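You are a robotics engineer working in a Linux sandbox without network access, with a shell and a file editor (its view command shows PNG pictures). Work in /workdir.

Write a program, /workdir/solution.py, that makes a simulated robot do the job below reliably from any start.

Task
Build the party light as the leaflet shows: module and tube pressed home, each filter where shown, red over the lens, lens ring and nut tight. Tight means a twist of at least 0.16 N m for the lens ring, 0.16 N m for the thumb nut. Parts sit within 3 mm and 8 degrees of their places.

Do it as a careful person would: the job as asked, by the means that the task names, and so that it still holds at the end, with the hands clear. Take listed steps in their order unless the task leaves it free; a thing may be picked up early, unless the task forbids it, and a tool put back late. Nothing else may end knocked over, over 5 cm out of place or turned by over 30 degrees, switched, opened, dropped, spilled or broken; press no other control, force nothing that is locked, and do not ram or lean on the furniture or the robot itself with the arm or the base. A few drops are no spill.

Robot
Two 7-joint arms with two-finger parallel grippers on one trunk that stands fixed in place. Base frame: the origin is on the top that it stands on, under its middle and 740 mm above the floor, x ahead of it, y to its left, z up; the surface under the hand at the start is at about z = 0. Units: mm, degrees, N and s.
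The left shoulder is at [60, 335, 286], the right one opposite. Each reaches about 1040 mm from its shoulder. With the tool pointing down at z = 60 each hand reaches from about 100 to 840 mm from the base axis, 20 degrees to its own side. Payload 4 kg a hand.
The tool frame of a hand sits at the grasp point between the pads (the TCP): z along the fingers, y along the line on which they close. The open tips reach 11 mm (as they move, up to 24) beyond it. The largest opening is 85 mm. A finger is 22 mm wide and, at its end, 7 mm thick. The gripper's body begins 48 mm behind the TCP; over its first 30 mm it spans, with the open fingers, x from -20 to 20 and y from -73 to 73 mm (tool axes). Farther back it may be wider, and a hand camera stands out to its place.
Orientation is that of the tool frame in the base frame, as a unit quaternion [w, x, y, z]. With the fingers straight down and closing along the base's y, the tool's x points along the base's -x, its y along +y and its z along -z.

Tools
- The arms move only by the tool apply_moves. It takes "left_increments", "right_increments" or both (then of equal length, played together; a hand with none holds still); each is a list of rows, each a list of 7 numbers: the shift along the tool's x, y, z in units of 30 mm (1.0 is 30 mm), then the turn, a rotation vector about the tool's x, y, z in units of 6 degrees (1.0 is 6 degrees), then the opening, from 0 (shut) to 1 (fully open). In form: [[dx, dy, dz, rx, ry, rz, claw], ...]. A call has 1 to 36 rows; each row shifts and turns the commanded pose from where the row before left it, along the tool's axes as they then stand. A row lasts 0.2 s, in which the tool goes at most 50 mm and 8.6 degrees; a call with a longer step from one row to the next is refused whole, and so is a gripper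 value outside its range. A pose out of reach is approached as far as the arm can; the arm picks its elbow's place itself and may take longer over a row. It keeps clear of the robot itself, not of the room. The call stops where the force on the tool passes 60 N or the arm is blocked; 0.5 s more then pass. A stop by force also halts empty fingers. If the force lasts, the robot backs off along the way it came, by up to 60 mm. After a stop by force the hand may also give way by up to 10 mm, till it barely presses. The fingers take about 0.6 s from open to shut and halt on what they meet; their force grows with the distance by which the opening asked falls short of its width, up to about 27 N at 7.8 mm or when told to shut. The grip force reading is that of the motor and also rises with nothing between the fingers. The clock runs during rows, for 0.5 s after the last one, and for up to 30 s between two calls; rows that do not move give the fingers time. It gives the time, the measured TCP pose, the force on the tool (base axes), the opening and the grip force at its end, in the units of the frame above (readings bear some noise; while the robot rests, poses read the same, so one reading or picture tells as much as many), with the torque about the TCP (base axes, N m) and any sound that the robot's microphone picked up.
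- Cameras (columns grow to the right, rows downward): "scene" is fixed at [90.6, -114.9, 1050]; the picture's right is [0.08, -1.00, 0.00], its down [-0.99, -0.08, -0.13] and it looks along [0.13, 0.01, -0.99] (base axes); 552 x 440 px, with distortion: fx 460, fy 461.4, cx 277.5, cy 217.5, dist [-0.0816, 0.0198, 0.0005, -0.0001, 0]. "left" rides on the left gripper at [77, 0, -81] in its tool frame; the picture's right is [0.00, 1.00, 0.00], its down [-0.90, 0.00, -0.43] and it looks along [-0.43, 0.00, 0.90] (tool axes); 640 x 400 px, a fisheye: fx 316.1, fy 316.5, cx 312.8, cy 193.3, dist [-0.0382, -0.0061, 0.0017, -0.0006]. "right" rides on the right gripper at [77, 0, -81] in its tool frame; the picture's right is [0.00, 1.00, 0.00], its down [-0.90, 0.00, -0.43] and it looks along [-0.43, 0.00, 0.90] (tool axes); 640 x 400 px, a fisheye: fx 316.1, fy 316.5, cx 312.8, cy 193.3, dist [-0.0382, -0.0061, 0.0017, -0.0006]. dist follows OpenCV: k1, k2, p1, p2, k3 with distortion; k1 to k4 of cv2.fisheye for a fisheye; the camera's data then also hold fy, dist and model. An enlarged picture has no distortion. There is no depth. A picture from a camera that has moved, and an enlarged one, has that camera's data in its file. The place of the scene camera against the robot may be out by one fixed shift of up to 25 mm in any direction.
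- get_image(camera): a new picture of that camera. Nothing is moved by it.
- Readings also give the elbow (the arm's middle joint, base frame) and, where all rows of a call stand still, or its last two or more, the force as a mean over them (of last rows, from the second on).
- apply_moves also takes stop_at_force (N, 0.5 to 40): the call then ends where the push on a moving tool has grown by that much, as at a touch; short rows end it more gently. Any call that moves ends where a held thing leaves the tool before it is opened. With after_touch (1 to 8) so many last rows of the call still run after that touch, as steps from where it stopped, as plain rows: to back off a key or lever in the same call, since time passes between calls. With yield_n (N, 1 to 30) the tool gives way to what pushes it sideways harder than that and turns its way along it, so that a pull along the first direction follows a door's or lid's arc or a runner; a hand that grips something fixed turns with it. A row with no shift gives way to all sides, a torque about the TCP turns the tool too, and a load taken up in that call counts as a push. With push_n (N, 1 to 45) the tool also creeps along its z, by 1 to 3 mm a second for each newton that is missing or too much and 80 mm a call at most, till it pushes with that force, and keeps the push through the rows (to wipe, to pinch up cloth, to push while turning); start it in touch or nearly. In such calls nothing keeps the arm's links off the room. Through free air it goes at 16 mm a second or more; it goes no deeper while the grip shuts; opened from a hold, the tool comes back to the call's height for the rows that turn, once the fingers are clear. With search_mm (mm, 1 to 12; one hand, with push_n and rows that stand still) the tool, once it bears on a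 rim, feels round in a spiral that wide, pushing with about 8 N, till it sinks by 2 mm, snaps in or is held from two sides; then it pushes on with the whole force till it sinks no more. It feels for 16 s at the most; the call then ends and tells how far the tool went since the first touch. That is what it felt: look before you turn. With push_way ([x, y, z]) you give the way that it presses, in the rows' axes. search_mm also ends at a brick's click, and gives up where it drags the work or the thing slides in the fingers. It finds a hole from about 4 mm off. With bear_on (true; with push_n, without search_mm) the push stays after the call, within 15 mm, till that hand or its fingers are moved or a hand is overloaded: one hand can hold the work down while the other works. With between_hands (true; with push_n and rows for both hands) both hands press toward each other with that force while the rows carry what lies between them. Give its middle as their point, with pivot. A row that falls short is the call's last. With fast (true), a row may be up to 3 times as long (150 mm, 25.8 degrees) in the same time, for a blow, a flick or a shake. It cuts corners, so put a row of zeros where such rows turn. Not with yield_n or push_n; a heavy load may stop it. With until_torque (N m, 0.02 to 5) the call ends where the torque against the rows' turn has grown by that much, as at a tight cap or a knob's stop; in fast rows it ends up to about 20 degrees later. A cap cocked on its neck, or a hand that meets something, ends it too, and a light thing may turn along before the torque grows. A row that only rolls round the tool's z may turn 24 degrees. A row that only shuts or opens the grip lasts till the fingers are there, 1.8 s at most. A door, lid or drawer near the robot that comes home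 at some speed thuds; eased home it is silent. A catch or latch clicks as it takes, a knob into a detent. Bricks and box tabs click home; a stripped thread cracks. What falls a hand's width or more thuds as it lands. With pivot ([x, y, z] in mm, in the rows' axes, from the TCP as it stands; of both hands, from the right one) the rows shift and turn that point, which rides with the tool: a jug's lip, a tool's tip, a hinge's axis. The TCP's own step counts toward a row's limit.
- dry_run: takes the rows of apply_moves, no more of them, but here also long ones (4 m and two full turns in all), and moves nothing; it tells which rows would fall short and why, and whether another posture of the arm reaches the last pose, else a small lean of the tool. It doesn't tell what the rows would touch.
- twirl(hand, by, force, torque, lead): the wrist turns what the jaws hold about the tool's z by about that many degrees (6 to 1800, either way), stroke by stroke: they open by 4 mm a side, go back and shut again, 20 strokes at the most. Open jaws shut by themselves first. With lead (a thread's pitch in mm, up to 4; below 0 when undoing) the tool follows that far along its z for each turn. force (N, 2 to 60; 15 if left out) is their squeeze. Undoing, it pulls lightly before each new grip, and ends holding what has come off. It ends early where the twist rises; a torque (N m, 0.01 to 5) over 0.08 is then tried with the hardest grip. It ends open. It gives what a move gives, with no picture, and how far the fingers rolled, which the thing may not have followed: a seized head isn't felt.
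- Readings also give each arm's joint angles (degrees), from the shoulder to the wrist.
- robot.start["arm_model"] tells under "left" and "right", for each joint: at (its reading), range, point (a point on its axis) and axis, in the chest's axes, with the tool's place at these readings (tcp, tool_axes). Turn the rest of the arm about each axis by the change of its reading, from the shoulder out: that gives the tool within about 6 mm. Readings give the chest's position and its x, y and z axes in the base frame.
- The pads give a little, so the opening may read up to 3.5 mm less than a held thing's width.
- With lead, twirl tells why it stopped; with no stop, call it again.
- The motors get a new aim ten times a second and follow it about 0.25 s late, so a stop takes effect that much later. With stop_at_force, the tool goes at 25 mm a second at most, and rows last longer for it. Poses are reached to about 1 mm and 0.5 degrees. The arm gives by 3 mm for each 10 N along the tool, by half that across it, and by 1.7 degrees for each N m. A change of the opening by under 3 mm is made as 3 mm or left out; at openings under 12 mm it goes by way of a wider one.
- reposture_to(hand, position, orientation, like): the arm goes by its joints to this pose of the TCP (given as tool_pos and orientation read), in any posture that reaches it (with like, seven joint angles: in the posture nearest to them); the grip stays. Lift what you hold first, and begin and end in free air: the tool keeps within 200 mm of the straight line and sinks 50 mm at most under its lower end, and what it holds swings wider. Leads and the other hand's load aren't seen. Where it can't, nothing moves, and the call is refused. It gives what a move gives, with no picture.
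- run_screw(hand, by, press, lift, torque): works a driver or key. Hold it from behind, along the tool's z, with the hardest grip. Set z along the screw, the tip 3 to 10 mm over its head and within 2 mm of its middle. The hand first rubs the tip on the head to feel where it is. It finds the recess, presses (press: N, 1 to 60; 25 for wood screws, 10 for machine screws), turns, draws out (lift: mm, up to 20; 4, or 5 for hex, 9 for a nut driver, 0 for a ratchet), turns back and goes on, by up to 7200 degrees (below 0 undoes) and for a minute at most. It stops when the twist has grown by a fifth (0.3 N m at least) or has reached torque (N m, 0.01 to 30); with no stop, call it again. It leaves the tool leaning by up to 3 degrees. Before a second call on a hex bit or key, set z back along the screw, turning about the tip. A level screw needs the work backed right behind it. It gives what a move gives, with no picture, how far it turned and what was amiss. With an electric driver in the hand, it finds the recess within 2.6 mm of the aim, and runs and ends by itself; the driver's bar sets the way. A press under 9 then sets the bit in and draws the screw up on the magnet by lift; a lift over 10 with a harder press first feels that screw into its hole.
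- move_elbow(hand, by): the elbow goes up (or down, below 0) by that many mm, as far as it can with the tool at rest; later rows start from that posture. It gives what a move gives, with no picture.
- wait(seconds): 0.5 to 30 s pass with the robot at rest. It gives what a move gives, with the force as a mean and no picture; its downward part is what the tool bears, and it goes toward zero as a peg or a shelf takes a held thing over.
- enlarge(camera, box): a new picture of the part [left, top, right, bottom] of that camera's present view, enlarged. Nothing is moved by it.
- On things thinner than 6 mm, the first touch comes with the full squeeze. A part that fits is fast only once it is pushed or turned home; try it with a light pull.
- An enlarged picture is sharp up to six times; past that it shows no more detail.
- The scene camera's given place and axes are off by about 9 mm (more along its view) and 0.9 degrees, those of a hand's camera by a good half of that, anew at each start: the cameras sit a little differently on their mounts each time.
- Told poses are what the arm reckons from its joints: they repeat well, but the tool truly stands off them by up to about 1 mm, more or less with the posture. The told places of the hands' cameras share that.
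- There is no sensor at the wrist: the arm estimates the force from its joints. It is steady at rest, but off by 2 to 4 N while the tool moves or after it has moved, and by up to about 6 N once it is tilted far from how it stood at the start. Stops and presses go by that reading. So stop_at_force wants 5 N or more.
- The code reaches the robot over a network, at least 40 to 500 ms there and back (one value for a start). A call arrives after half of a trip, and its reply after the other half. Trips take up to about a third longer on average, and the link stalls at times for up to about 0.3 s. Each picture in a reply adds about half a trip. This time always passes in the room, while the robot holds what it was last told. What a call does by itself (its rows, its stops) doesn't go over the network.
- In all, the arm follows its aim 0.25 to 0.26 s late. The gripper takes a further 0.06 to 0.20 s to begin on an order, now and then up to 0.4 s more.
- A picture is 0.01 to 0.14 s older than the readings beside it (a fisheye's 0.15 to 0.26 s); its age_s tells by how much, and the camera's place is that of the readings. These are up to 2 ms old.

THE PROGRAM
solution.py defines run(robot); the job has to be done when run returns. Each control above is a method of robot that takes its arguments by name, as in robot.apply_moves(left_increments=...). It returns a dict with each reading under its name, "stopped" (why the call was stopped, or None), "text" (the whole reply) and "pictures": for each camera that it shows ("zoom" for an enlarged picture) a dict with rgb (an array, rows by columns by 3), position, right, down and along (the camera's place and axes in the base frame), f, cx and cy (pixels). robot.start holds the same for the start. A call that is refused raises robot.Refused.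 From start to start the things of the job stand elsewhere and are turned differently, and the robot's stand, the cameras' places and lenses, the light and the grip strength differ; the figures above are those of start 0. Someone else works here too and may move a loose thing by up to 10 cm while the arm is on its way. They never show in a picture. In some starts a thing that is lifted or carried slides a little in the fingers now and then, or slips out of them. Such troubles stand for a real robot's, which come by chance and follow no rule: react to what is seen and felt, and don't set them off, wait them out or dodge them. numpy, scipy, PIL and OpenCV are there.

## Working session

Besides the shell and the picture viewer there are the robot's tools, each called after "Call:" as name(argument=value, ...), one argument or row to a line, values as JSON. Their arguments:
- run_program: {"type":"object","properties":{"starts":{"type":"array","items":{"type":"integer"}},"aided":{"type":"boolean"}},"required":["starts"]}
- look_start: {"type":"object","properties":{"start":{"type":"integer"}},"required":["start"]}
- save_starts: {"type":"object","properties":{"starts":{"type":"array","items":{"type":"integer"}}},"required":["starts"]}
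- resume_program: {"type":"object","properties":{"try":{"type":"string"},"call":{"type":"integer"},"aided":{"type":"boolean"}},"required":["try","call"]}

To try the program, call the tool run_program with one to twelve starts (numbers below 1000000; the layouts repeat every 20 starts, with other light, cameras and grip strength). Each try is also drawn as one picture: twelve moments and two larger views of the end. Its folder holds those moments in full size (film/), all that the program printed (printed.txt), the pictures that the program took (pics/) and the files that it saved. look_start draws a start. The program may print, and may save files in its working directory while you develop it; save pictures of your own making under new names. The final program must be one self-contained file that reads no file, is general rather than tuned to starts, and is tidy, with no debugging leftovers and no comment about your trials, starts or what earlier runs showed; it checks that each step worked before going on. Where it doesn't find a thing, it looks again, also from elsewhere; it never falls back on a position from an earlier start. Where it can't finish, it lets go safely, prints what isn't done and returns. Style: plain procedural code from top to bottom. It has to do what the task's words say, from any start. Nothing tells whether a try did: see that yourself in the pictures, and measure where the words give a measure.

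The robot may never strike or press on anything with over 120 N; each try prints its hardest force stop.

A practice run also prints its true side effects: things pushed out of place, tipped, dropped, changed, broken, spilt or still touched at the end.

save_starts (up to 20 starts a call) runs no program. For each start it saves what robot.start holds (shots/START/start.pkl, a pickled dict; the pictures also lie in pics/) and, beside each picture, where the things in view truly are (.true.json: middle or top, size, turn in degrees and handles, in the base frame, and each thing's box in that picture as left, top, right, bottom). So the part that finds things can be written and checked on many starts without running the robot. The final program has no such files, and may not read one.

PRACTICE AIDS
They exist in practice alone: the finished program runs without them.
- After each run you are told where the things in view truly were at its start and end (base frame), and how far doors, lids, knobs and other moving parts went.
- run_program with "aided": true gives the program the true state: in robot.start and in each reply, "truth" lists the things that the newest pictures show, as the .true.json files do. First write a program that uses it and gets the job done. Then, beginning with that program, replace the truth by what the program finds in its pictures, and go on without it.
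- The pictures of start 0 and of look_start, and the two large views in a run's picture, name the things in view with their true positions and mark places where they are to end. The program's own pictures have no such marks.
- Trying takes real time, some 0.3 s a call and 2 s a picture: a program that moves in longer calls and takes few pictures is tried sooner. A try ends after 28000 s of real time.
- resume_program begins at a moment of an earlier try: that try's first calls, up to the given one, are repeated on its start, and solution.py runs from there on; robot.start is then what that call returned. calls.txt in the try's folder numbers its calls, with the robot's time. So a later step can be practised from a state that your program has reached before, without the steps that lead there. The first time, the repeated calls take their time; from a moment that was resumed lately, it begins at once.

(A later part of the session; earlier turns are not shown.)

```bash
cd /workdir; ls; wc -l src/*; cat src/a_head.py src/b_move.py
```

```text
__pycache__
dev
old
pics
runs
shots
solution.py
src
start0
  245 src/a_head.py
  182 src/b_move.py
  182 src/c_see.py
   84 src/d_find.py
  176 src/e_scan.py
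  127 src/f_plan.py
  394 src/g_act.py
 1390 total
"""Builds the party light: module, tube, lens ring, wheel, four filters, thumb nut.

The hand cameras find each part by its colours and then fit its edges. A part is
measured on the table, again in the fingers and again when it has been let go.
Lengths are in mm and angles in degrees. A tool pose is (x, y, z, yaw, pitch):
yaw is the heading of the camera's side, and pitch leans the fingers that way.
The pose of a thing is a 4 x 4 matrix with its origin at the foot of its axis.
"""
import re
from collections import namedtuple
from functools import cache
from operator import itemgetter
from types import SimpleNamespace

import cv2
import numpy as np
from scipy.ndimage import distance_transform_edt
from scipy.spatial.transform import Rotation

UP = np.array([0.0, 0.0, 1.0])
SIDE = {"left": 1, "right": -1}
OTHER = {"left": "right", "right": "left"}
UPPER_ARM, FOREARM, WRIST = 420.8, 314.4, 309.5
LOW, HIGH = 190, 350

# A shape is (solids, hollows). Each of them is a drum (x, y, radius, foot, top)
# or a box (x, y, half length, half width, foot, top).
SPOKES = [(50, 0), (0, 50), (-50, 0), (0, -50)]
FILTER = ([(0, 0, 13, 0, 6), (0, 0, 15.6, 6, 17)], [(0, 0, 11.7, 14.8, 17)])
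SHAPES = {
    "housing": (
        [(38, 0, 79.2, 59.4, 0, 40), (0, 0, 16.45, 40, 50.7), (50, 0, 12.75, 40, 46.4),
         (50, 0, 6.95, 46.4, 97.4), (50, 0, 4, 4, 97.4, 111.7), (50, 0, 2.9, 111.7, 132)]
        + [(38 + x, y, 2.4, 40, 40) for x in (71, -71) for y in (51, -51)],
        [(0, 0, 7.2, 41, 50.7)],
    ),
    "module": ([(0, 0, 7, 0, 9), (0, 0, 11.4, 9, 27)], []),
    "tube": ([(0, 0, 20, 0, 34.1), (0, 0, 17.7, 34.1, 42)], [(0, 0, 15.5, 0, 42), (0, 0, 16.9, 0, 11)]),
    "ring": ([(0, 0, 21.75, 0, 16)], [(0, 0, 15, 14, 16), (0, 0, 18.2, 0, 12)]),
    "wheel": (
        [(0, 0, 71.7, 0, 6), (0, 0, 12.25, 6, 24)],
        [(x, y, 13.6, 0, 6) for x, y in SPOKES] + [(0, 0, 4.4, 4.4, 0, 24)],
    ),
    "red": FILTER, "yellow": FILTER, "blue": FILTER, "green": FILTER,
    "nut": ([(0, 0, 14.05, 0, 16)], [(0, 0, 3.5, 0, 16)]),
}

# A part's width in the fingers and how far above its foot they end; what it is mounted on, and where;
# the heights of its foot on the rim of that place and when it has been set in; the turn that its thread takes.
Part = namedtuple("Part", "width pads base seat rim rest thread", defaults=[0])
PARTS = {
    "module": Part(22.8, 11, "housing", (0, 0, 41.5), 51, 42.5),
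    "tube": Part(40.2, 14, "housing", (0, 0, 40), 51, 41),
    "ring": Part(43.8, 4, "housing", (0, 0, 74), 82, 78.2, 1050),
    "wheel": Part(24.6, 8, "housing", (50, 0, 97.4), 132, 97.4),
    "red": Part(31.6, 8.5, "wheel", (-50, 0, 0), 103.4, 97.4),
    "yellow": Part(31.6, 8.5, "wheel", (0, 50, 0), 103.4, 97.4),
    "blue": Part(31.6, 8.5, "wheel", (50, 0, 0), 103.4, 97.4),
    "green": Part(31.6, 8.5, "wheel", (0, -50, 0), 103.4, 97.4),
    "nut": Part(28.2, 4, "wheel", (0, 0, 24), 132, 127, 2350),
}
PUSH_FITS, FILTERS = ("module", "tube"), ("red", "yellow", "blue", "green")
SPARE = 12

state = SimpleNamespace()


class Trouble(Exception):
    """A step did not go as planned."""


# ---------------------------------------------------------------- geometry

def frame(place=(0, 0, 0), turn=(0, 0, 0)):
    pose = np.eye(4)
    pose[:3, :3] = Rotation.from_rotvec(np.radians(turn)).as_matrix()
    pose[:3, 3] = place
    return pose


def carried(pose, points):
    return points @ pose[:3, :3].T + pose[:3, 3]


def local(pose, points):
    return (points - pose[:3, 3]) @ pose[:3, :3]


def heading(vector):
    return np.degrees(np.arctan2(vector[..., 1], vector[..., 0]))


def wrapped(angle):
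    return (angle + 180) % 360 - 180


def length(vector):
    return np.linalg.norm(vector, axis=-1)


def circle(radius, count):
    angle = np.linspace(0, 2 * np.pi, count, endpoint=False)
    return radius * np.c_[np.cos(angle), np.sin(angle), 0 * angle]


def gap_to_solid(solid, points):
    x, y, z = points[..., 0] - solid[0], points[..., 1] - solid[1], points[..., 2]
    if len(solid) == 5:
        sideways = np.hypot(x, y) - solid[2]
    else:
        sideways = np.maximum(abs(x) - solid[2], abs(y) - solid[3])
    return np.maximum(sideways, np.maximum(solid[-2] - z, z - solid[-1]))


def body(name):
    """The shape of a thing with its hollows filled."""
    return SHAPES[name][0], []


def gap_to(shape, pose, points):
    """How far points are from a shape; below zero inside it."""
    points = local(pose, points)
    gap = np.min([gap_to_solid(solid, points) for solid in shape[0]], axis=0)
    for *outline, foot, top in shape[1]:
        gap = np.maximum(gap, -gap_to_solid((*outline, foot - 0.3, top + 0.3), points))
    return gap


def height(name):
    return max(solid[-1] for solid in SHAPES[name][0])


def seat_of(name, housing=None):
    """Where a part belongs; the wheel is taken as it stands within its play."""
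    if name == "housing":
        return state.things[name] if housing is None else housing
    pose = seat_of(PARTS[name].base, housing) @ frame(PARTS[name].seat)
    return pose @ state.play if name == "wheel" else pose


def rest_of(name):
    """Where a part comes to rest when it is put in, before any pressing or screwing."""
    pose = seat_of(name)
    pose[2, 3] = PARTS[name].rest
    return pose


def known_things(housing=None):
    """The poses of the loose things and of those on the housing, as far as they are known."""
    housing = state.things.get("housing") if housing is None else housing
    return state.things | {name: seat_of(name, housing) for name in state.mounted if housing is not None}


# ---------------------------------------------------------------- the arms

def tool_axes(poses):
    yaw, pitch = np.radians(poses[..., 3]), np.radians(poses[..., 4])
    c, s, cp, sp = np.cos(yaw), np.sin(yaw), np.cos(pitch), np.sin(pitch)
    rows = [[c * cp, s, c * sp], [s * cp, -c, s * sp], [sp, 0 * c, -cp]]
    return np.stack([np.stack(row, -1) for row in rows], -2)


def tool_frame(pose):
    result = frame(pose[:3])
    result[:3, :3] = tool_axes(np.asarray(pose, float))
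    return result


def raised(pose, by):
    return pose + np.array([0, 0, by, 0, 0])


def tips(width):
    """How far the finger tips reach beyond the TCP at this opening."""
    return -32.6 + np.sqrt(57.15 ** 2 - (width / 2 - 4.9) ** 2)


def shoulder(hand):
    return np.array([60.0, 330.0 * SIDE[hand], 286.0])


def posture(hand, poses):
    """The joint angles that reach these poses with the elbow up."""
    axes = tool_axes(poses)
    along = axes[..., 2]
    reach = poses[..., :3] - WRIST * along - shoulder(hand)
    span, swing = length(reach), np.radians(heading(reach))

    def corner(a, b, opposite):
        return np.arccos(np.clip((a * a + b * b - opposite ** 2) / (2 * a * b), -1, 1))

    def about(axis, a, b):
        return np.arctan2(np.sum(np.cross(a, b) * axis, -1), np.sum(a * b, -1))

    bend = np.pi - corner(UPPER_ARM, FOREARM, span)
    lean = np.arccos(reach[..., 2] / span) - corner(UPPER_ARM, span, FOREARM)
    outward = np.stack([np.cos(swing), np.sin(swing), 0 * swing], -1)
    fore = outward * np.sin(lean + bend)[..., None] + UP * np.cos(lean + bend)[..., None]
    hinge = np.cross(fore, along)
    side = SIDE[hand]
    joints = [-side * swing, lean, 0 * lean, bend, side * about(fore, np.cross(UP, outward), hinge),
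              np.arccos(np.clip(np.sum(fore * along, -1), -1, 1)),
              side * about(along, hinge, -axes[..., 1])]
    return np.degrees(np.stack(joints, -1))


def arm_chain(hand, joints):
    """Shoulder, elbow, wrist and TCP for rows of joint angles, and the tool's axes."""
    rolls = joints[:, ::2] * SIDE[hand] * [-1, 1, 1, 1] + [0, 0, 0, 180]
    turn, places = Rotation.identity(), [shoulder(hand) + 0 * joints[:, :3]]
    for i, link in enumerate((UPPER_ARM, FOREARM, WRIST)):
        turn = turn * Rotation.from_euler("ZY", np.c_[rolls[:, i], joints[:, 2 * i + 1]], degrees=True)
        places.append(places[-1] + turn.apply(link * UP))
    return np.stack(places, 1), (turn * Rotation.from_rotvec(rolls[:, 3:] * UP, degrees=True)).as_matrix()


def joint_room(joints):
    """Degrees left to the nearest end of the joints' useful ranges."""
    low = np.array([-150, -110, -90, 22, -125, -90, -169])
    high = np.array([150, 110, 90, 141, 125, 112, 169])
    return np.minimum(joints - low, high - joints).min(-1)


def arm_balls(hand, joints, width, load=()):
    """Balls that cover load, hand and forearm: their middles, radii, and a weight for each one's gap."""
    half, end = width / 2, tips(width)
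    pairs = [(7.5, half + 3.6, end - 3.6, 3.6, 3), (5.5, half + 6, end - 14, 6, 3),
             (5, half + 7, end - 28, 7, 2), (8, half + 9, end - 44, 9, 2), (4, half + 24, end - 52, 10, 1),
             (0, 18, -68, 22, 1), (0, 52, -70, 22, 1)]
    balls = [(i * x, j * y, z, r, w) for x, y, z, r, w in pairs for i in {1, -1 if x else 1} for j in (1, -1)]
    balls += [(x, j * y, z, r, 1) for x, y, z, r in [(81, 10, -98, 24), (57, 22, -150, 34)] for j in (1, -1)]
    balls += [(-40, 0, -102, 26, 1)] + [(0, 0, -z, 46, 1) for z in range(110, 311, 40)]
    balls = np.array(balls + [(*point, 0, 1) for point in load], float)
    places, axes = arm_chain(hand, joints)
    middles = places[:, 3:] + balls[:, :3] @ axes.transpose(0, 2, 1)
    forearm = places[:, 2:3] + np.linspace(0.2, 1, 5)[:, None] * (places[:, 1:2] - places[:, 2:3])
    return np.concatenate([middles, forearm], 1), np.r_[balls[:, 3], [55] * 5], np.r_[balls[:, 4], [1] * 5]


def fingers(width):
    """The two fingers as a shape in the tool frame, a little larger than they are."""
    half, end = width / 2, tips(width)
    steps = [(4, 11.5, 4.3, end - 39, end + 0.5), (11, 12, 6, end - 45, end - 5),
             (17, 15, 17, end - 90, end - 30)]
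    return [(0, j * (half + y), hx, hy, low, high) for y, hx, hy, low, high in steps for j in (1, -1)], []


# ---------------------------------------------------------------- room and routes

def obstacles():
    stand = [(0, 0, 52, 0, 90), (-10, 0, 86, 28, 80, 103), (-88, 0, 102, 30, 0, 450)]
    stand += [(*shoulder(hand)[:2], 55, 0, 345) for hand in SIDE]
    easel, wall = [(70, 0, 70, 222, 0, 315)], [(705, 0, 500, 2000, -100, 2000)]
    things = [(body(name), pose) for name, pose in [*known_things().items(), *state.coming]]
    return [((stand, []), np.eye(4)), ((easel, []), state.leaflet @ frame(turn=(0, 30, 0))),
            ((wall, []), state.leaflet)] + things


def room_at(points):
    gaps = [gap_to(shape, pose, points) for shape, pose in obstacles()]
    gaps += [np.maximum(on_map(spread, points), points[..., 2] - top) for spread, top in state.clutter]
    return np.min(gaps, axis=0)


def holds(hand):
    return state.held is not None and state.held.hand == hand


def clearance(hand, joints, width, load=()):
    """The least gap, for each posture, between the arm with its load and all that is known to be about."""
    middles, radii, weights = arm_balls(hand, joints, width, load)
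    chain = arm_chain(OTHER[hand], posture(OTHER[hand], state.parking[OTHER[hand]])[None])[0][0]
    spine = np.concatenate([np.linspace(a, b, 6) for a, b in zip(chain, chain[1:])])
    other_arm = (length(middles[:, :, None] - spine) - np.repeat([65, 65, 95], 6)).min(-1)
    table = middles[..., 2] + 5 * (weights - 1)
    return ((np.min([table, room_at(middles), other_arm], axis=0) - radii) * weights).min(-1)


def lifts(hand, pose):
    """The postures straight above a pose from which the arm may swing."""
    poses = np.array([raised(pose, z - pose[2]) for z in np.arange(max(pose[2], LOW), max(pose[2], 440) + 1, 50)])
    joints = posture(hand, poses)
    return [tuple(row) for row in joints[:max(1, np.cumprod(joint_room(joints) > -2).sum())]]


def route(hand, goal):
    """The shortest clear chain of postures from above the hand to above a goal, or None."""
    width = state.opening[hand] or state.read[hand + "_width"]
    load = carried(state.held.pose, contour(state.held.name)[::8]) if holds(hand) else ()

    @cache
    def is_clear(a, b):
        gaps = clearance(hand, np.linspace(a, b, 40), width, load)
        return gaps.min() > np.clip(gaps[[0, -1]].min() - 3, 0, 20)

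    firsts, lasts = lifts(hand, state.aim[hand]), lifts(hand, goal)
    detours = [[]]
    for lean, bend in ((-2, 100), (18, 72)):
        early, late = ((joints[0], lean, 0, bend, 0, 180 - lean - bend, joints[6]) for joints in (firsts[0], lasts[0]))
        detours += [[early], [late], [early, late]]
    chains = [(6 * (i + j) + 25 * len(detour), [first, *detour, last]) for detour in detours
              for i, first in enumerate(firsts) for j, last in enumerate(lasts)]
    for _, chain in sorted(chains):
        if all(is_clear(a, b) for a, b in zip(chain, chain[1:])):
            return np.array(chain)
    return None


# ---------------------------------------------------------------- moving

def note(reply):
    """Keeps a reply's readings. A push fit is fast from its snap until it pops."""
    state.read.update({key: value for key, value in reply.items() if key != "pictures"})
    for sound in re.findall("snap|pop", " ".join(re.findall("heard.*", reply["text"]))):
        state.fast = sound == "snap"
    return reply


def measured_frame(hand):
    w, x, y, z = state.read[hand + "_orientation"]
    pose = frame(state.read[hand + "_tool_pos"])
    pose[:3, :3] = Rotation.from_quat([x, y, z, w]).as_matrix()
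    return pose


def as_pose(tool):
    return np.r_[tool[:3, 3], heading(tool[:3, 1]) + 90, np.degrees(np.arctan2(tool[2, 0], -tool[2, 2]))]


def measured(hand):
    return as_pose(measured_frame(hand))


def set_aim(hand, tool):
    state.command[hand], state.aim[hand] = tool, as_pose(tool)


def play(hand, rows, **options):
    """Sends rows of steps and openings. Tells whether a touch that was asked for ended them."""
    for first in range(0, len(rows), 36):
        part = np.round(np.array(rows[first:first + 36]) / (30, 30, 30, 6, 6, 6, 85), 7).tolist()
        reply = note(state.robot.apply_moves(**{hand + "_increments": part}, **options))
        if "as much as was asked" in (reply["stopped"] or ""):
            set_aim(hand, tool_frame(raised(state.aim[hand], measured(hand)[2] - state.aim[hand][2])))
            return True
        if reply["stopped"] or "out of reach" in reply["text"]:
            set_aim(hand, measured_frame(hand))
            raise Trouble(f"the {hand} arm stopped: {reply['stopped'] or 'out of reach'}")
    return False


def follow(hand, goals, rest=0, step=45, turn=8, **options):
    """Goes straight from one tool frame to the next, by at most so many mm and degrees a row."""
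    rows = []
    for goal in goals:
        change = np.linalg.inv(state.command[hand]) @ goal
        shift, spin = change[:3, 3], Rotation.from_matrix(change[:3, :3]).as_rotvec(degrees=True)
        count = int(np.ceil(max(length(shift) / step, length(spin) / turn, 1)))
        rows += [[*shift @ frame(turn=spin * k / count)[:3, :3] / count, *spin / count, state.opening[hand]]
                 for k in range(count)]
        set_aim(hand, goal)
    return play(hand, rows + [[0] * 6 + [state.opening[hand]]] * rest, **options)


def go(hand, goal, **options):
    return follow(hand, [tool_frame(goal)], **options)


def roll(hand, by, shift):
    """Shifts an upright hand a little along its own axes, and then turns it about the vertical."""
    shares = np.linspace(0, 1, int(abs(by) // 170) + 2)
    follow(hand, [state.command[hand] @ frame(shift, -by * share * UP) for share in shares], turn=22.5)


def set_opening(hand, *widths):
    state.opening[hand] = widths[-1]
    play(hand, [[0] * 6 + [width] for width in widths])


def frames_of(hand, joints):
    places, axes = arm_chain(hand, joints)
    return [frame(place, Rotation.from_matrix(turn).as_rotvec(degrees=True)) for place, turn in zip(places[:, 3], axes)]


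def swing(hand, start, end):
    """Goes from one posture to another by the joints or, if the robot declines, along the same way by rows."""
    legs = np.linspace(start, end, int(max(abs(end - start)[[0, 4, 5]]) // 80) + 2)
    for before, joints in zip(legs, legs[1:]):
        way = frames_of(hand, np.linspace(before, joints, 9)[1:])
        x, y, z, w = Rotation.from_matrix(way[-1][:3, :3]).as_quat().tolist()
        try:
            reply = note(state.robot.reposture_to(hand=hand, position=way[-1][:3, 3].tolist(),
                                                  orientation=[w, x, y, z], like=joints.tolist()))
        except state.robot.Refused:
            follow(hand, way)
            continue
        set_aim(hand, measured_frame(hand) if reply["stopped"] else way[-1])
        if reply["stopped"]:
            raise Trouble(f"the {hand} arm stopped: {reply['stopped']}")


def travel(hand, goal, rest=2):
    """Straight up, over, and straight down, with the other arm parked."""
    if not state.parked[OTHER[hand]]:
        park(OTHER[hand])
    chain = route(hand, goal)
    if chain is None:
        raise Trouble(f"no clear way for the {hand} arm")
    state.parked[hand] = False
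    rise = frames_of(hand, chain[:1])[0][2, 3] - state.aim[hand][2]
    if rise > 1:
        go(hand, raised(state.aim[hand], rise))
    for joints in chain[1:]:
        swing(hand, np.array(state.read[hand + "_joint angles"]), joints)
    go(hand, goal, rest=rest)


def park(hand):
    """Takes an arm out of the way, to its own side."""
    for angle in sorted(range(-60, 141, 10), key=lambda angle: abs(angle - 88)):
        yaw = SIDE[hand] * angle
        place = np.r_[carried(frame(shoulder(hand), (0, 0, yaw)), np.array([300, 0, 0]))[:2], HIGH, yaw, 0]
        if clearance(hand, posture(hand, place[None]), 85)[0] > 40 and route(hand, place) is not None:
            travel(hand, place, rest=0)
            state.parking[hand], state.parked[hand] = place, True
            return
    raise Trouble(f"no place to park the {hand} arm")
```

```bash
cd /workdir; cat src/c_see.py src/d_find.py
```

```text
# ---------------------------------------------------------------- pictures

CAMERA = frame((77, 0, -81), (0, -25.5, 0)) @ frame(turn=(0, 0, 90))


def project(view, points):
    x, y, z = np.moveaxis(local(view.camera, points), -1, 0)
    if view.dist is None:
        scale = 1 / np.maximum(z, 1e-3)
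    else:
        off_axis = np.hypot(x, y) + 1e-9
        angle = np.minimum(np.arctan2(off_axis, z), 1.4)
        scale = angle * np.polyval([*view.dist[::-1], 1], angle ** 2) / off_axis
    return np.stack([x * scale, y * scale], -1) * view.focus + view.middle


def as_view(hand, picture):
    """A picture together with its lens and the camera's place."""
    tool = measured_frame(hand)
    return SimpleNamespace(
        hand=hand, tool=tool, camera=tool @ state.mount[hand], width=state.read[hand + "_width"],
        image=picture["rgb"].astype(np.float32), dist=picture.get("dist"),
        focus=np.array([picture["f"], picture.get("fy", picture["f"])]),
        middle=np.array([picture["cx"], picture["cy"]]))


def wide_view(hand):
    return as_view(hand, note(state.robot.get_image(camera=hand))["pictures"][hand])


def close_view(hand, points):
    """An enlarged picture of the part of the view that holds these points."""
    pixels = project(as_view(hand, state.lens[hand]), points)
    low, high = (np.clip(corner, 30, (610, 370)) for corner in (pixels.min(0), pixels.max(0)))
    middle, half = (low + high) / 2, max(high - low) / 2 + 30
    box = np.clip([*middle - half, *middle + half], 0, (640, 400, 640, 400)).astype(int)
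    return as_view(hand, note(state.robot.enlarge(camera=hand, box=box.tolist()))["pictures"]["zoom"])


def in_picture(view, pixels, margin=0):
    return ((pixels >= margin) & (pixels <= np.array(view.image.shape[1::-1]) - 1 - margin)).all(-1)


def sample(image, pixels):
    pixels = pixels.astype(np.float32)
    return cv2.remap(image, pixels[..., 0], pixels[..., 1], cv2.INTER_LINEAR)


def pixels_per_mm(view, point):
    return view.focus[0] / length(point - view.camera[:3, 3])


# ---------------------------------------------------------------- fitting edges

QUALITY = itemgetter(1)


def outline(shape, eye):
    """Points on the edges and flanks of a shape as seen from the eye, and the way each edge runs."""
    points, ways, lines = [], [], []
    for x, y, *half, foot, top in shape[0] + shape[1]:
        middle = np.array([x, y, 0.0])
        if len(half) == 1:
            rim = circle(half[0], int(np.clip(4 * half[0], 12, 100)))
            points += [middle + rim + z * UP for z in {foot, top}]
            ways += [np.cross(UP, rim) / half[0]] * len({foot, top})
            spread = np.arccos(min(1, half[0] / length((eye - middle)[:2])))
            angles = np.radians(heading(eye - middle)) + np.array([spread, -spread])
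            corners = middle + half[0] * np.c_[np.cos(angles), np.sin(angles), [0, 0]]
        else:
            corners = middle + np.array([(1, 1, 0), (-1, 1, 0), (-1, -1, 0), (1, -1, 0)]) * [*half, 0]
            lines += [(corners[i - 1] + z * UP, corners[i] + z * UP) for i in range(4) for z in (foot, top)]
        if top > foot + 1:
            lines += [(corner + foot * UP, corner + top * UP) for corner in corners]
    for a, b in lines:
        count = int(np.clip(length(b - a) / 1.5, 2, 30))
        points.append(np.linspace(a, b, count + 2)[1:-1])
        ways.append(np.tile((b - a) / length(b - a), (count, 1)))
    return np.concatenate(points), np.concatenate(ways)


def contour(name):
    return outline(SHAPES[name], np.full(3, 1000))[0]


def visible_edges(view, shape, pose, blockers):
    eye = view.camera[:3, 3]
    points, ways = outline(shape, local(pose, eye))
    places = carried(pose, points)
    keep = (places[:, 2] > 0.8) & (gap_to(shape, pose, places) < 0.4) & in_picture(view, project(view, places), 6)
    points, ways, places = points[keep], ways[keep], places[keep]
    rays = (eye - places) / length(eye - places)[:, None]
    steps = np.minimum(np.linspace(0.7, 13, 70) ** 2, length(eye - places)[:, None] - 30)
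    along = places[:, None] + rays[:, None] * steps[..., None]
    keep = np.all([gap_to(*body, along).min(1) > -0.1 for body in [(shape, pose), *blockers]], axis=0)
    return points[keep], ways[keep]


def edge_normals(view, pose, points, ways):
    pixels = project(view, carried(pose, points))
    run = project(view, carried(pose, points + 0.1 * ways)) - pixels
    return pixels, run[:, ::-1] * (1, -1) / (length(run)[:, None] + 1e-9)


def best_shift(view, pixels, normals, scale, reach):
    """The shift in the picture, within reach mm, that lays the edges on the most contrast."""
    shrink = min(1, 1.6 / scale)
    image = cv2.GaussianBlur(cv2.resize(view.image, None, fx=shrink, fy=shrink, interpolation=cv2.INTER_AREA),
                             (0, 0), 0.8)
    slopes = np.stack(np.gradient(np.log(image + 20), axis=(1, 0)), -1)
    span = np.arange(-int(reach * scale * shrink), int(reach * scale * shrink) + 1)
    shifts = np.stack(np.meshgrid(span, span), -1).reshape(-1, 2)
    every = len(pixels) // 200 + 1
    spots = np.round((pixels[::every] + 0.5) * shrink - 0.5).astype(int) + shifts[:, None]
    spots = np.clip(spots, 0, np.array(image.shape[1::-1]) - 1)
    contrast = length(np.einsum("spcd,pd->spc", slopes[spots[..., 1], spots[..., 0]], normals[::every]))
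    return shifts[np.argmax((contrast / (contrast + 0.06)).mean(1))] / shrink


def edge_offsets(image, pixels, normals, reach):
    """For each point, how far along its normal the picture's edge lies, and how strong that is."""
    steps = np.arange(-int(reach) - 3, int(reach) + 4)
    profile = sample(image, pixels[:, None] + normals[:, None] * steps[:, None])
    slope = length(profile[:, 2:] - profile[:, :-2])
    before, here, after = slope[:, :-2], slope[:, 1:-1], slope[:, 2:]
    strength = here / (profile[:, 2:-2].mean(-1) + 20) * (here > before) * (here >= after)
    best = np.argmax(strength / (strength + 0.15) * np.exp(-(steps[2:-2] / (reach + 0.5)) ** 2), 1)
    before, here, after, strength = (a[np.arange(len(best)), best] for a in (before, here, after, strength))
    return steps[2:-2][best] + np.clip((after - before) / (4 * here - 2 * before - 2 * after + 1e-6), -1, 1), strength


def fit(view, shape, pose, freedom, reach, blockers=(), axes=None):
    """Moves a shape until its edges lie on those of the picture.

    freedom holds the likely size of the three shifts and three turns, along the given axes;
    zero keeps one fixed. Gives the pose and the share of the visible edges that were found.
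    """
    axes = np.eye(3) if axes is None else axes
    freedom = np.array(freedom, float)
    scale = pixels_per_mm(view, pose[:3, 3])
    image = cv2.GaussianBlur(view.image, (0, 0), 1.0)

    def moved(change):
        result = frame(turn=axes @ (change * freedom)[3:]) @ pose
        result[:3, 3] = pose[:3, 3] + axes @ (change * freedom)[:3]
        return result

    change = np.zeros(6)
    for turn, slack in enumerate([None, 2.5, 2, 1.5, 1, 1, 0.6, 0.6, 0.4, 0.4, 0.4]):
        if turn in (0, 1, 5):
            points, ways = visible_edges(view, shape, moved(change), blockers)
            if len(points) < 15:
                return pose, 0
        pixels, normals = edge_normals(view, moved(change), points, ways)
        if slack is None:
            offsets, weights = normals @ best_shift(view, pixels, normals, scale, reach), 1 / scale
        else:
            slack = max(slack * scale, 1.5)
            offsets, strength = edge_offsets(image, pixels, normals, slack)
            weights = strength / (strength + 0.1) / (1 + (2 * offsets / slack) ** 2) / slack
        slopes = np.stack([np.sum((project(view, carried(moved(change + 1e-3 * unit), points)) - pixels)
                                  * normals, 1) * 1e3 * weights for unit in np.eye(6)], 1)
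        change += np.linalg.solve(slopes.T @ slopes + np.eye(6), slopes.T @ (offsets * weights) - change)
    return moved(change), np.mean((abs(offsets) < slack) & (strength > 0.05))


def calibrate(hand):
    """Finds how the camera sits on its hand from a picture of the open finger pads."""
    end, freedom = tips(85) + 0.4, (4, 4, 4, 0.5, 0.5, 0.5)
    pads = [(0, j * y, 11, half, end - 37.4, end) for j in (1, -1) for y, half in ((43.41, 0.75), (46.71, 2.55))], []
    view = close_view(hand, carried(measured_frame(hand), outline(pads, UP)[0]))
    pose, quality = max((fit(view, pads, frame(depth * view.camera[:3, 2]) @ view.tool, freedom, 15)
                         for depth in range(-20, 21, 2)), key=QUALITY)
    for step in (3, 1.5, 1.5):
        shifts = [sign * step * way for sign in (1, -1) for way in (view.tool[:3, 2], view.camera[:3, 2])]
        pose, quality = max([(pose, quality)] + [fit(view, pads, frame(shift) @ pose, freedom, 0) for shift in shifts],
                            key=QUALITY)
    if quality > 0.7:
        state.mount[hand] = np.linalg.inv(pose) @ view.camera
    state.calibrated[hand] = quality > 0.7


# ---------------------------------------------------------------- colours and the table

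CELL = 4
GRID = np.stack(np.meshgrid(np.arange(-300, 1000, CELL), np.arange(-1100, 1100, CELL), 0.0, indexing="ij"), -1)[:, :, 0]

# Hue, its tolerance, least and most saturation; grey is (0, 0) in the plane of log R/G and log B/G.
HUES = {"table": (-64, 28, 0.15, 0.44), "gold": (-75, 24, 0.46, 9), "red": (-8, 28, 0.3, 9),
        "green": (-137, 32, 0.22, 9), "blue": (115, 40, 0.22, 9), "grey": (0, 999, -1, 0.17)}


def tints(view):
    log = np.log(cv2.GaussianBlur(view.image, (0, 0), 2.5 if view.dist is None else 0.7) + 4)
    return np.dstack([log[..., 0] - log[..., 1], log[..., 2] - log[..., 1], log.mean(-1)])


def colours(view):
    """Masks of the picture for each colour, with the wooden table as the reference."""
    tint = tints(view)
    if view.hand not in state.wood:
        state.wood[view.hand] = np.median(tint[(tint[..., 0] - tint[..., 1] > 0.3) & (tint[..., 2] > 3.9)], axis=0)
    tint += (0.12, -0.25, 0) - state.wood[view.hand]
    hue, saturation, light = heading(tint), length(tint[..., :2]), tint[..., 2]
    masks = {name: (abs(wrapped(hue - middle)) < width) & (saturation > least) & (saturation < most)
             for name, (middle, width, least, most) in HUES.items()}
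    masks["table"] &= light > -1
    masks["dark"] = (saturation < 0.25) & (light < -0.2)
    masks["pale"] = masks["grey"] & (light > -0.45)
    return masks


def shows(view, mask, points):
    """Whether each point falls on the mask."""
    pixels = np.round(project(view, points)).astype(int)
    inside = in_picture(view, pixels)
    return inside & mask[pixels[..., 1] * inside, pixels[..., 0] * inside]


def on_map(values, points):
    cells = np.clip(np.round((points - GRID[0, 0])[..., :2] / CELL).astype(int), 0, np.array(values.shape) - 1)
    return values[cells[..., 0], cells[..., 1]]


def blobs(mask, across):
    """The mask without what is narrower than so many cells."""
    brush = cv2.getStructuringElement(cv2.MORPH_ELLIPSE, (across, across))
    return cv2.morphologyEx(mask.astype(np.uint8), cv2.MORPH_OPEN, brush) > 0


def add_to_map(view):
    masks = colours(view)
    _, labels = cv2.connectedComponents(shows(view, blobs(masks["table"], 3), GRID).astype(np.uint8))
    bare = labels == np.argmax(np.bincount(labels.ravel(), minlength=2)[1:]) + 1
    slope = length(np.stack(np.gradient(cv2.GaussianBlur(tints(view)[..., 2], (0, 0), 0.8)), -1))
    plain = bare & shows(view, cv2.blur(slope, (3, 3)) < 0.035, GRID)
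    state.space = np.maximum(state.space, CELL * distance_transform_edt(plain))
    state.bare |= bare
    state.paper |= shows(view, masks["pale"], GRID)


def map_clutter():
    """Whatever hides the table and is no part of the job, with a height that goes by its size and place."""
    for name, pose in known_things().items():
        state.bare |= gap_to(body(name), pose, GRID + 8 * UP) < 16
    depth, side, _ = np.moveaxis(local(state.leaflet, GRID), -1, 0)
    hidden = ~state.bare & ((depth < -15) | (abs(side) > 260))
    state.clutter = [(CELL * distance_transform_edt(~mask), top) for mask, top in
                     [(blobs(hidden, 3), 20), (blobs(hidden, 17), 60), (blobs(hidden & (depth > -15), 17), 280)]]


def find_leaflet():
    """The pose of the easel's front edge: 420 mm of paper with bare table before it and at its sides."""
    evidence = np.where(state.bare, 1, -1 * state.paper).astype(np.float32)
    best = (1.7, None)
    for yaw in range(-90, 91):
        depth, side, _ = np.moveaxis(local(frame(GRID[64, 64], (0, 0, yaw)), GRID[:129, :129]), -1, 0)
        areas = [(1, (abs(depth + 10) < 10) & (abs(side) < 230)), (-1, (abs(depth - 30) < 30) & (abs(side) < 210)),
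                 (0.5, (abs(depth - 15) < 15) & (abs(abs(side) - 225) < 15))]
        kernel = sum(weight * area / area.sum() for weight, area in areas).astype(np.float32)
        score = cv2.filter2D(evidence, -1, kernel, borderType=cv2.BORDER_CONSTANT)
        if score.max() > best[0]:
            best = score.max(), frame(GRID.reshape(-1, 3)[score.argmax()], (0, 0, yaw))
    return best[1]
```

```bash
cd /workdir; cat src/e_scan.py src/f_plan.py
```

```text
# ---------------------------------------------------------------- finding the parts

def band(radius, height, x=0, y=0):
    return circle(radius, 12) + (x, y, height)


def box_band(margin, height):
    ring = circle(1, 24)
    return ring / abs(ring).max(1)[:, None] * (79 + margin, 59 + margin, 0) + (38, 0, height)


# Points of each thing, and the colour that a picture shows there.
SIGNS = {
    "housing": [(band(48, 40, 38), "dark"), (box_band(-12, 40), "dark"), (box_band(22, 0), "table"),
                (band(12, 51), "pale")],
    "wheel": [(band(27, 6), "pale"), (band(67, 6), "pale"), (band(84, 3), "table"),
              (np.concatenate([band(9, 3, x, y) for x, y in SPOKES]), "table")],
    "tube": [(band(17, 41), "grey"), (band(18, 37), "grey"), (band(38, 22), "table")],
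    "ring": [(band(18.5, 14), "dark"), (band(8, 14), "grey"), (band(33, 6), "table")],
    "module": [(band(6, 18), "pale"), (band(4, 4), "gold"), (band(6, 24), "pale"), (band(23, 16), "table")],
    "nut": [(band(7, 15), "gold"), (band(11, 13), "gold"), (band(24, 6), "table")],
    **{name: [(band(5, 12), colour), (band(12, 13), colour), (band(26, 6), "table")]
       for name, colour in dict(red="red", yellow="gold", blue="blue", green="green").items()},
}
LOOKOUTS = [(300, 280), (300, 30), (300, -30), (300, -280), (180, -520), (480, -450), (180, 520), (480, 400),
            (160, 120), (160, -120), (420, 120), (420, -120), (-20, -600), (-20, 600)]


def lying(name):
    radius, foot, top = max(SHAPES[name][0], key=itemgetter(2))[2:]
    return [frame(radius * UP, yaw * UP) @ frame((-(foot + top) / 2, 0, 0), (0, 90, 0)) for yaw in range(0, 360, 15)]


def stances(name, fallen=False):
    """The ways in which a thing may rest on the table, as laid out or after a fall."""
    if name == "housing":
        return [frame(turn=yaw * UP) @ frame((-38, 0, 0)) for yaw in range(0, 360, 4)]
    if name == "wheel":
        return [frame(turn=yaw * UP) for yaw in range(0, 90, 4)]
    if fallen:
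        return [frame(), frame(height(name) * UP, (180, 0, 0)), *lying(name)]
    return lying(name) if name == "module" else [frame()]


def signs_of(name):
    if name != "housing" or not state.mounted:
        return SIGNS[name]
    if "wheel" not in state.mounted:
        return SIGNS[name][:-1]
    corners = np.array([(x, y, 40) for x, y in ((-34, 52), (-34, 36), (-22, 52), (-34, -52), (-34, -36), (-22, -52))])
    return [(band(27, 103, 50), "pale"), (band(68, 103, 50), "pale"), (corners, "dark"), (box_band(26, 0), "table")]


def likeness(view, masks, signs, pose, places):
    """Shifts a pose to each of the places; gives those where the colours agree, and how well they do."""
    scores = np.ones(len(places))
    for points, colour in signs:
        share = shows(view, masks[colour], places[:, None] + carried(pose, points)).mean(1)
        places, scores = places[share > 0.3], (scores * share)[share > 0.3]
    return places, scores


def candidates(view, name):
    """Places where the picture has the colours of a thing, best first, each with its likeliest poses."""
    masks, signs, found = colours(view), signs_of(name), []
    places = GRID[length((GRID - view.camera[:3, 3])[..., :2]) < 400]
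    places = likeness(view, masks, signs[:1], stances(name)[0], places)[0]
    places = places[np.min([gap_to(*thing, places + 5 * UP) for thing in obstacles()], axis=0) > 0]
    for stance in stances(name):
        found += [(score, place, stance) for place, score in zip(*likeness(view, masks, signs, stance, places))]
    found.sort(key=lambda entry: -entry[0])
    while found and found[0][0] > 0.15:
        best = found[0][1]
        poses = {id(stance): frame(place) @ stance for _, place, stance in found[::-1] if length(place - best) < 12}
        order = dict.fromkeys(id(stance) for _, place, stance in found if length(place - best) < 12)
        yield [poses[key] for key in order][:6]
        found = [entry for entry in found if length(entry[1] - best) > 30]


def fit_thing(view, name, pose, freedom, reach):
    """Fits a thing, leaving out what others hide of it. The filters in the wheel count as part of it."""
    solids, hollows = SHAPES[name]
    others = known_things(pose if name == "housing" else None)
    others.pop(name, None)
    for other in [other for other in FILTERS if name == "wheel" and other in state.mounted]:
        spot = PARTS[other].seat[:2]
        solids = solids + [(*spot, *solid[2:]) for solid in FILTER[0]]
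        hollows = [hollow for hollow in hollows if hollow[:2] != spot] + [(*spot, *FILTER[1][0][2:])]
        del others[other]
    if state.held:
        others[state.held.name] = view.tool @ state.held.pose
    hiding = [(SHAPES[other], place) for other, place in others.items()] + [(fingers(view.width), view.tool)]
    return fit(view, (solids, hollows), pose, freedom, reach, hiding)


def fit_in_place(view, name, pose, reach=10):
    """Fits a thing that keeps its height and its way of resting."""
    turn = 8 if name in ("housing", "wheel") or abs(pose[2, 2]) < 0.7 else 0
    return fit_thing(view, name, pose, (6, 6, 0, 0, 0, turn), reach)


def scan(hand, names):
    """Looks about from where the hand is, and notes those of the named things that it finds."""
    view = wide_view(hand)
    add_to_map(view)
    for name in names:
        for poses, _ in zip(candidates(view, name), range(3)):
            close = close_view(hand, carried(poses[0], 1.2 * contour(name)))
            pose, quality = max((fit_in_place(close, name, pose) for pose in poses), key=QUALITY)
            if quality > 0.65:
                state.things[name] = pose
                break
    map_clutter()


def viewpoint(spot, distance):
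    """A hand and a pose from which its camera looks at a spot on the table, or None."""
    for hand in sorted(SIDE, key=lambda hand: (holds(hand), length(shoulder(hand) - spot))):
        yaw = heading(spot - shoulder(hand))
        poses = np.array([(0, 0, 0, yaw + turn, pitch) for pitch in (25, 0, 45)
                          for turn in (0, 40, -40, 80, -80, 130, -130)])
        poses[:, :3] = spot - tool_axes(poses) @ carried(CAMERA, distance * UP)
        joints = posture(hand, poses)
        for pose in poses[(joint_room(joints) > 3) & (clearance(hand, joints, 85) > 30)]:
            return hand, pose
    return None


def survey(names, spots, least=0):
    """Looks from above one spot after another until all the named things are found."""
    for name in names:
        state.things.pop(name, None)
    for spot in spots:
        missing = [name for name in names if name not in state.things]
        if not missing and least <= 0:
            return
        place = viewpoint(np.array([*spot, 0.0]), 440)
        if place:
            try:
                travel(*place)
            except Trouble:
                continue
            hand, least = place[0], least - 1
            if not holds(hand):
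                set_opening(hand, 85)
                if not state.calibrated[hand]:
                    calibrate(hand)
            scan(hand, missing)
    missing = [name for name in names if name not in state.things]
    if missing:
        raise Trouble("cannot find the " + ", ".join(missing))


def begin(robot):
    """Reads the start, finds the leaflet and parks both arms."""
    vars(state).update(
        robot=robot, lens=robot.start["pictures"], read={}, command={}, aim={}, fast=False, held=None,
        things={}, coming=[], clutter=[], wood={},
        last={}, mounted=[], play=frame(), turned=0, done=[], setbacks=0, dice=np.random.default_rng(0),
        space=np.zeros(GRID.shape[:2]), bare=np.zeros(GRID.shape[:2], bool), paper=np.zeros(GRID.shape[:2], bool),
        mount=dict.fromkeys(SIDE, CAMERA), calibrated=dict.fromkeys(SIDE, False),
        opening=dict.fromkeys(SIDE, 85), parked=dict.fromkeys(SIDE, True))
    note(robot.start)
    for hand in SIDE:
        set_aim(hand, measured_frame(hand))
        add_to_map(as_view(hand, state.lens[hand]))
        go(hand, raised(state.aim[hand], max(0, HIGH - state.aim[hand][2])), rest=2)
        add_to_map(wide_view(hand))
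    state.parking = {hand: state.aim[hand].copy() for hand in SIDE}
    state.leaflet = find_leaflet()
    if state.leaflet is None:
        raise Trouble("cannot find the leaflet")
    for hand in SIDE:
        park(hand)


# ---------------------------------------------------------------- choosing grips

def grip_for(name, lean, pads=None):
    """The pose of a part in the tool frame, when the fingers lean so far from its axis."""
    c, s = np.cos(np.radians(lean)), np.sin(np.radians(lean))
    level = (pads or PARTS[name].pads) + 11 * abs(s) if c > -0.3 else height(name) - 3 - 11 * abs(s)
    tip = tool_frame([8 * s * abs(s), 0, level, 0, lean])
    return np.linalg.inv(tip @ frame(-tips(PARTS[name].width) * UP))


def tool_poses(grip, pose, step=10):
    """The tool poses, all round, at which a part held with this grip has this pose."""
    lean = np.degrees(np.arctan2(grip[0, 2], -grip[2, 2]))
    if abs(pose[2, 2]) > 0.7:
        spin = heading((tool_frame([0, 0, 0, 0, lean]) @ grip)[:3, 0])
        yaws = heading(pose[:3, 0]) - spin + np.arange(0, 360, step)
    else:
        yaws = heading(pose[:3, 2]) + np.array([0, 180])
    ahead = pose[0, 2] * np.cos(np.radians(yaws)) + pose[1, 2] * np.sin(np.radians(yaws))
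    poses = np.c_[np.zeros((len(yaws), 3)), yaws, wrapped(lean - np.degrees(np.arctan2(ahead, pose[2, 2])))]
    poses[:, :3] = pose[:3, 3] - tool_axes(poses) @ grip[:3, 3]
    return poses


def nearest_yaw(poses, yaw):
    return poses[np.argmin(abs(wrapped(poses[:, 3] - yaw)))]


def hover(poses):
    return np.maximum(raised(poses, 45), [-np.inf, -np.inf, LOW, -np.inf, -np.inf])


def costs(hand, poses, width):
    """How awkward each pose is for an arm; endless where it is out of reach or too close to something."""
    joints = posture(hand, poses)
    room = np.minimum(joint_room(joints), joint_room(posture(hand, hover(poses))))
    gap, usable = np.zeros(len(poses)), (room > 2) & (abs(poses[:, 4]) < 70)
    if usable.any():
        gap[usable] = clearance(hand, joints[usable], width)
    cost = abs(poses[:, 4]) - 2.5 * np.minimum(gap, 16) - np.minimum(room, 20)
    return np.where(gap > 3, cost + state.dice.normal(0, 6 * state.setbacks, len(poses)), np.inf)


def placing_costs(hand, name, poses, goal):
    """On the housing the camera is best kept above the fingers and on the side away from the shaft."""
    cost = costs(hand, poses, PARTS[name].width + SPARE)
    if goal[2, 3] > 30:
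        cost += np.maximum(-poses[:, 4], 0)
        way = goal[:3, 3] - carried(state.things["housing"], np.array([50, 0, 0]))
        way = way if length(way[:2]) > 20 else -state.things["housing"][:3, 0]
        cost += abs(wrapped(poses[:, 3] - heading(way))) * (0.3 if name == "wheel" else 0.08)
    return cost


def plan_move(name, pose, goal):
    """The cost, hand, grip and tool pose for taking a part so that it can be put at the goal."""
    best = (np.inf, None, None, None)
    tilts = 90 - 90 * np.round([pose[2, 2], goal[2, 2]])
    extras = range(-40, 41, 10) if tilts[0] == tilts[1] else range(-20, 21, 10)
    for hand in SIDE:
        for lean in {wrapped(sign * (tilts.mean() + extra)) for sign in (1, -1) for extra in extras}:
            grip = grip_for(name, lean)
            takes, puts = tool_poses(grip, pose), tool_poses(grip, goal)
            taking = costs(hand, takes, PARTS[name].width + SPARE)
            if taking.min() < np.inf:
                putting = placing_costs(hand, name, puts, goal)
                total = taking + (np.tile(putting.reshape(4, 9).min(0), 4) if name == "wheel" else putting.min())
                best = min(best, (total.min() + 10 * state.parked[hand], hand, grip, takes[total.argmin()]),
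                           key=itemgetter(0))
    return best


def plan_placing(goal):
    """The cost and the tool pose for putting the held part at a goal."""
    held = state.held
    poses = tool_poses(held.pose, goal, 90 if held.name == "wheel" else 10)
    cost = placing_costs(held.hand, held.name, poses, goal)
    return cost.min(), poses[cost.argmin()]


def free_spots(name):
    """Places on the table with room for a part, the nearest to the housing first."""
    spots, need = GRID[::10, ::10].reshape(-1, 3), PARTS[name].width / 2 + 45 + 60 * (name == "wheel")
    spots = spots[(room_at(spots + 5 * UP) > need) & (on_map(state.space, spots) > need)]
    spots = spots[length((spots - seat_of("wheel")[:3, 3])[:, :2]) > 150]
    return spots[np.argsort(length(spots - state.things["housing"][:3, 3]))]


def way_station(name):
    """Where to put a part down so that the next grip can take it to its place."""
    tilt = state.held.pose[2, 2] if state.held else -state.things[name][2, 2]
    options, stands = [], name != "module" and tilt < 0.3
    for spot in free_spots(name)[:60]:
        for stance in (stances(name) if name == "wheel" or stands else lying(name))[::2]:
            station = frame(spot) @ stance
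            first = plan_placing(station)[0] if state.held else plan_move(name, state.things[name], station)[0]
            if first < np.inf:
                options.append((first + 2 * min(plan_move(name, station, rest_of(name))[0], 500), station))
        if sum(cost < 500 for cost, _ in options) >= 8:
            break
    if not options:
        raise Trouble(f"cannot reach the {name}")
    return min(options, key=itemgetter(0))[1]


def gets_shut_in(name):
    """Whether a part on the table will be out of reach once the wheel is on."""
    state.coming = [("wheel", seat_of("wheel"))]
    cost = plan_move(name, state.things[name], rest_of(name))[0]
    state.coming = []
    return cost == np.inf


def screwing_range(name):
    """A hand, the pose at which its strokes begin, and how far it can turn clockwise from there."""
    poses, options = tool_poses(grip_for(name, 0), seat_of(name) @ frame(1 * UP))[::-1], []
    for hand in SIDE:
        usable = np.tile(costs(hand, poses, PARTS[name].width + 10) < np.inf, 2)
        for first in range(36):
            sweep = 10 * np.cumprod(usable[first:first + 29]).sum() - 10
            options.append((min(sweep, 110) + sweep / 20 - 15 * state.parked[hand], hand, poses[first], sweep))
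    _, hand, pose, sweep = max(options, key=itemgetter(0))
    if sweep < 40:
        raise Trouble(f"no room to turn the {name}")
    return hand, pose, sweep
```

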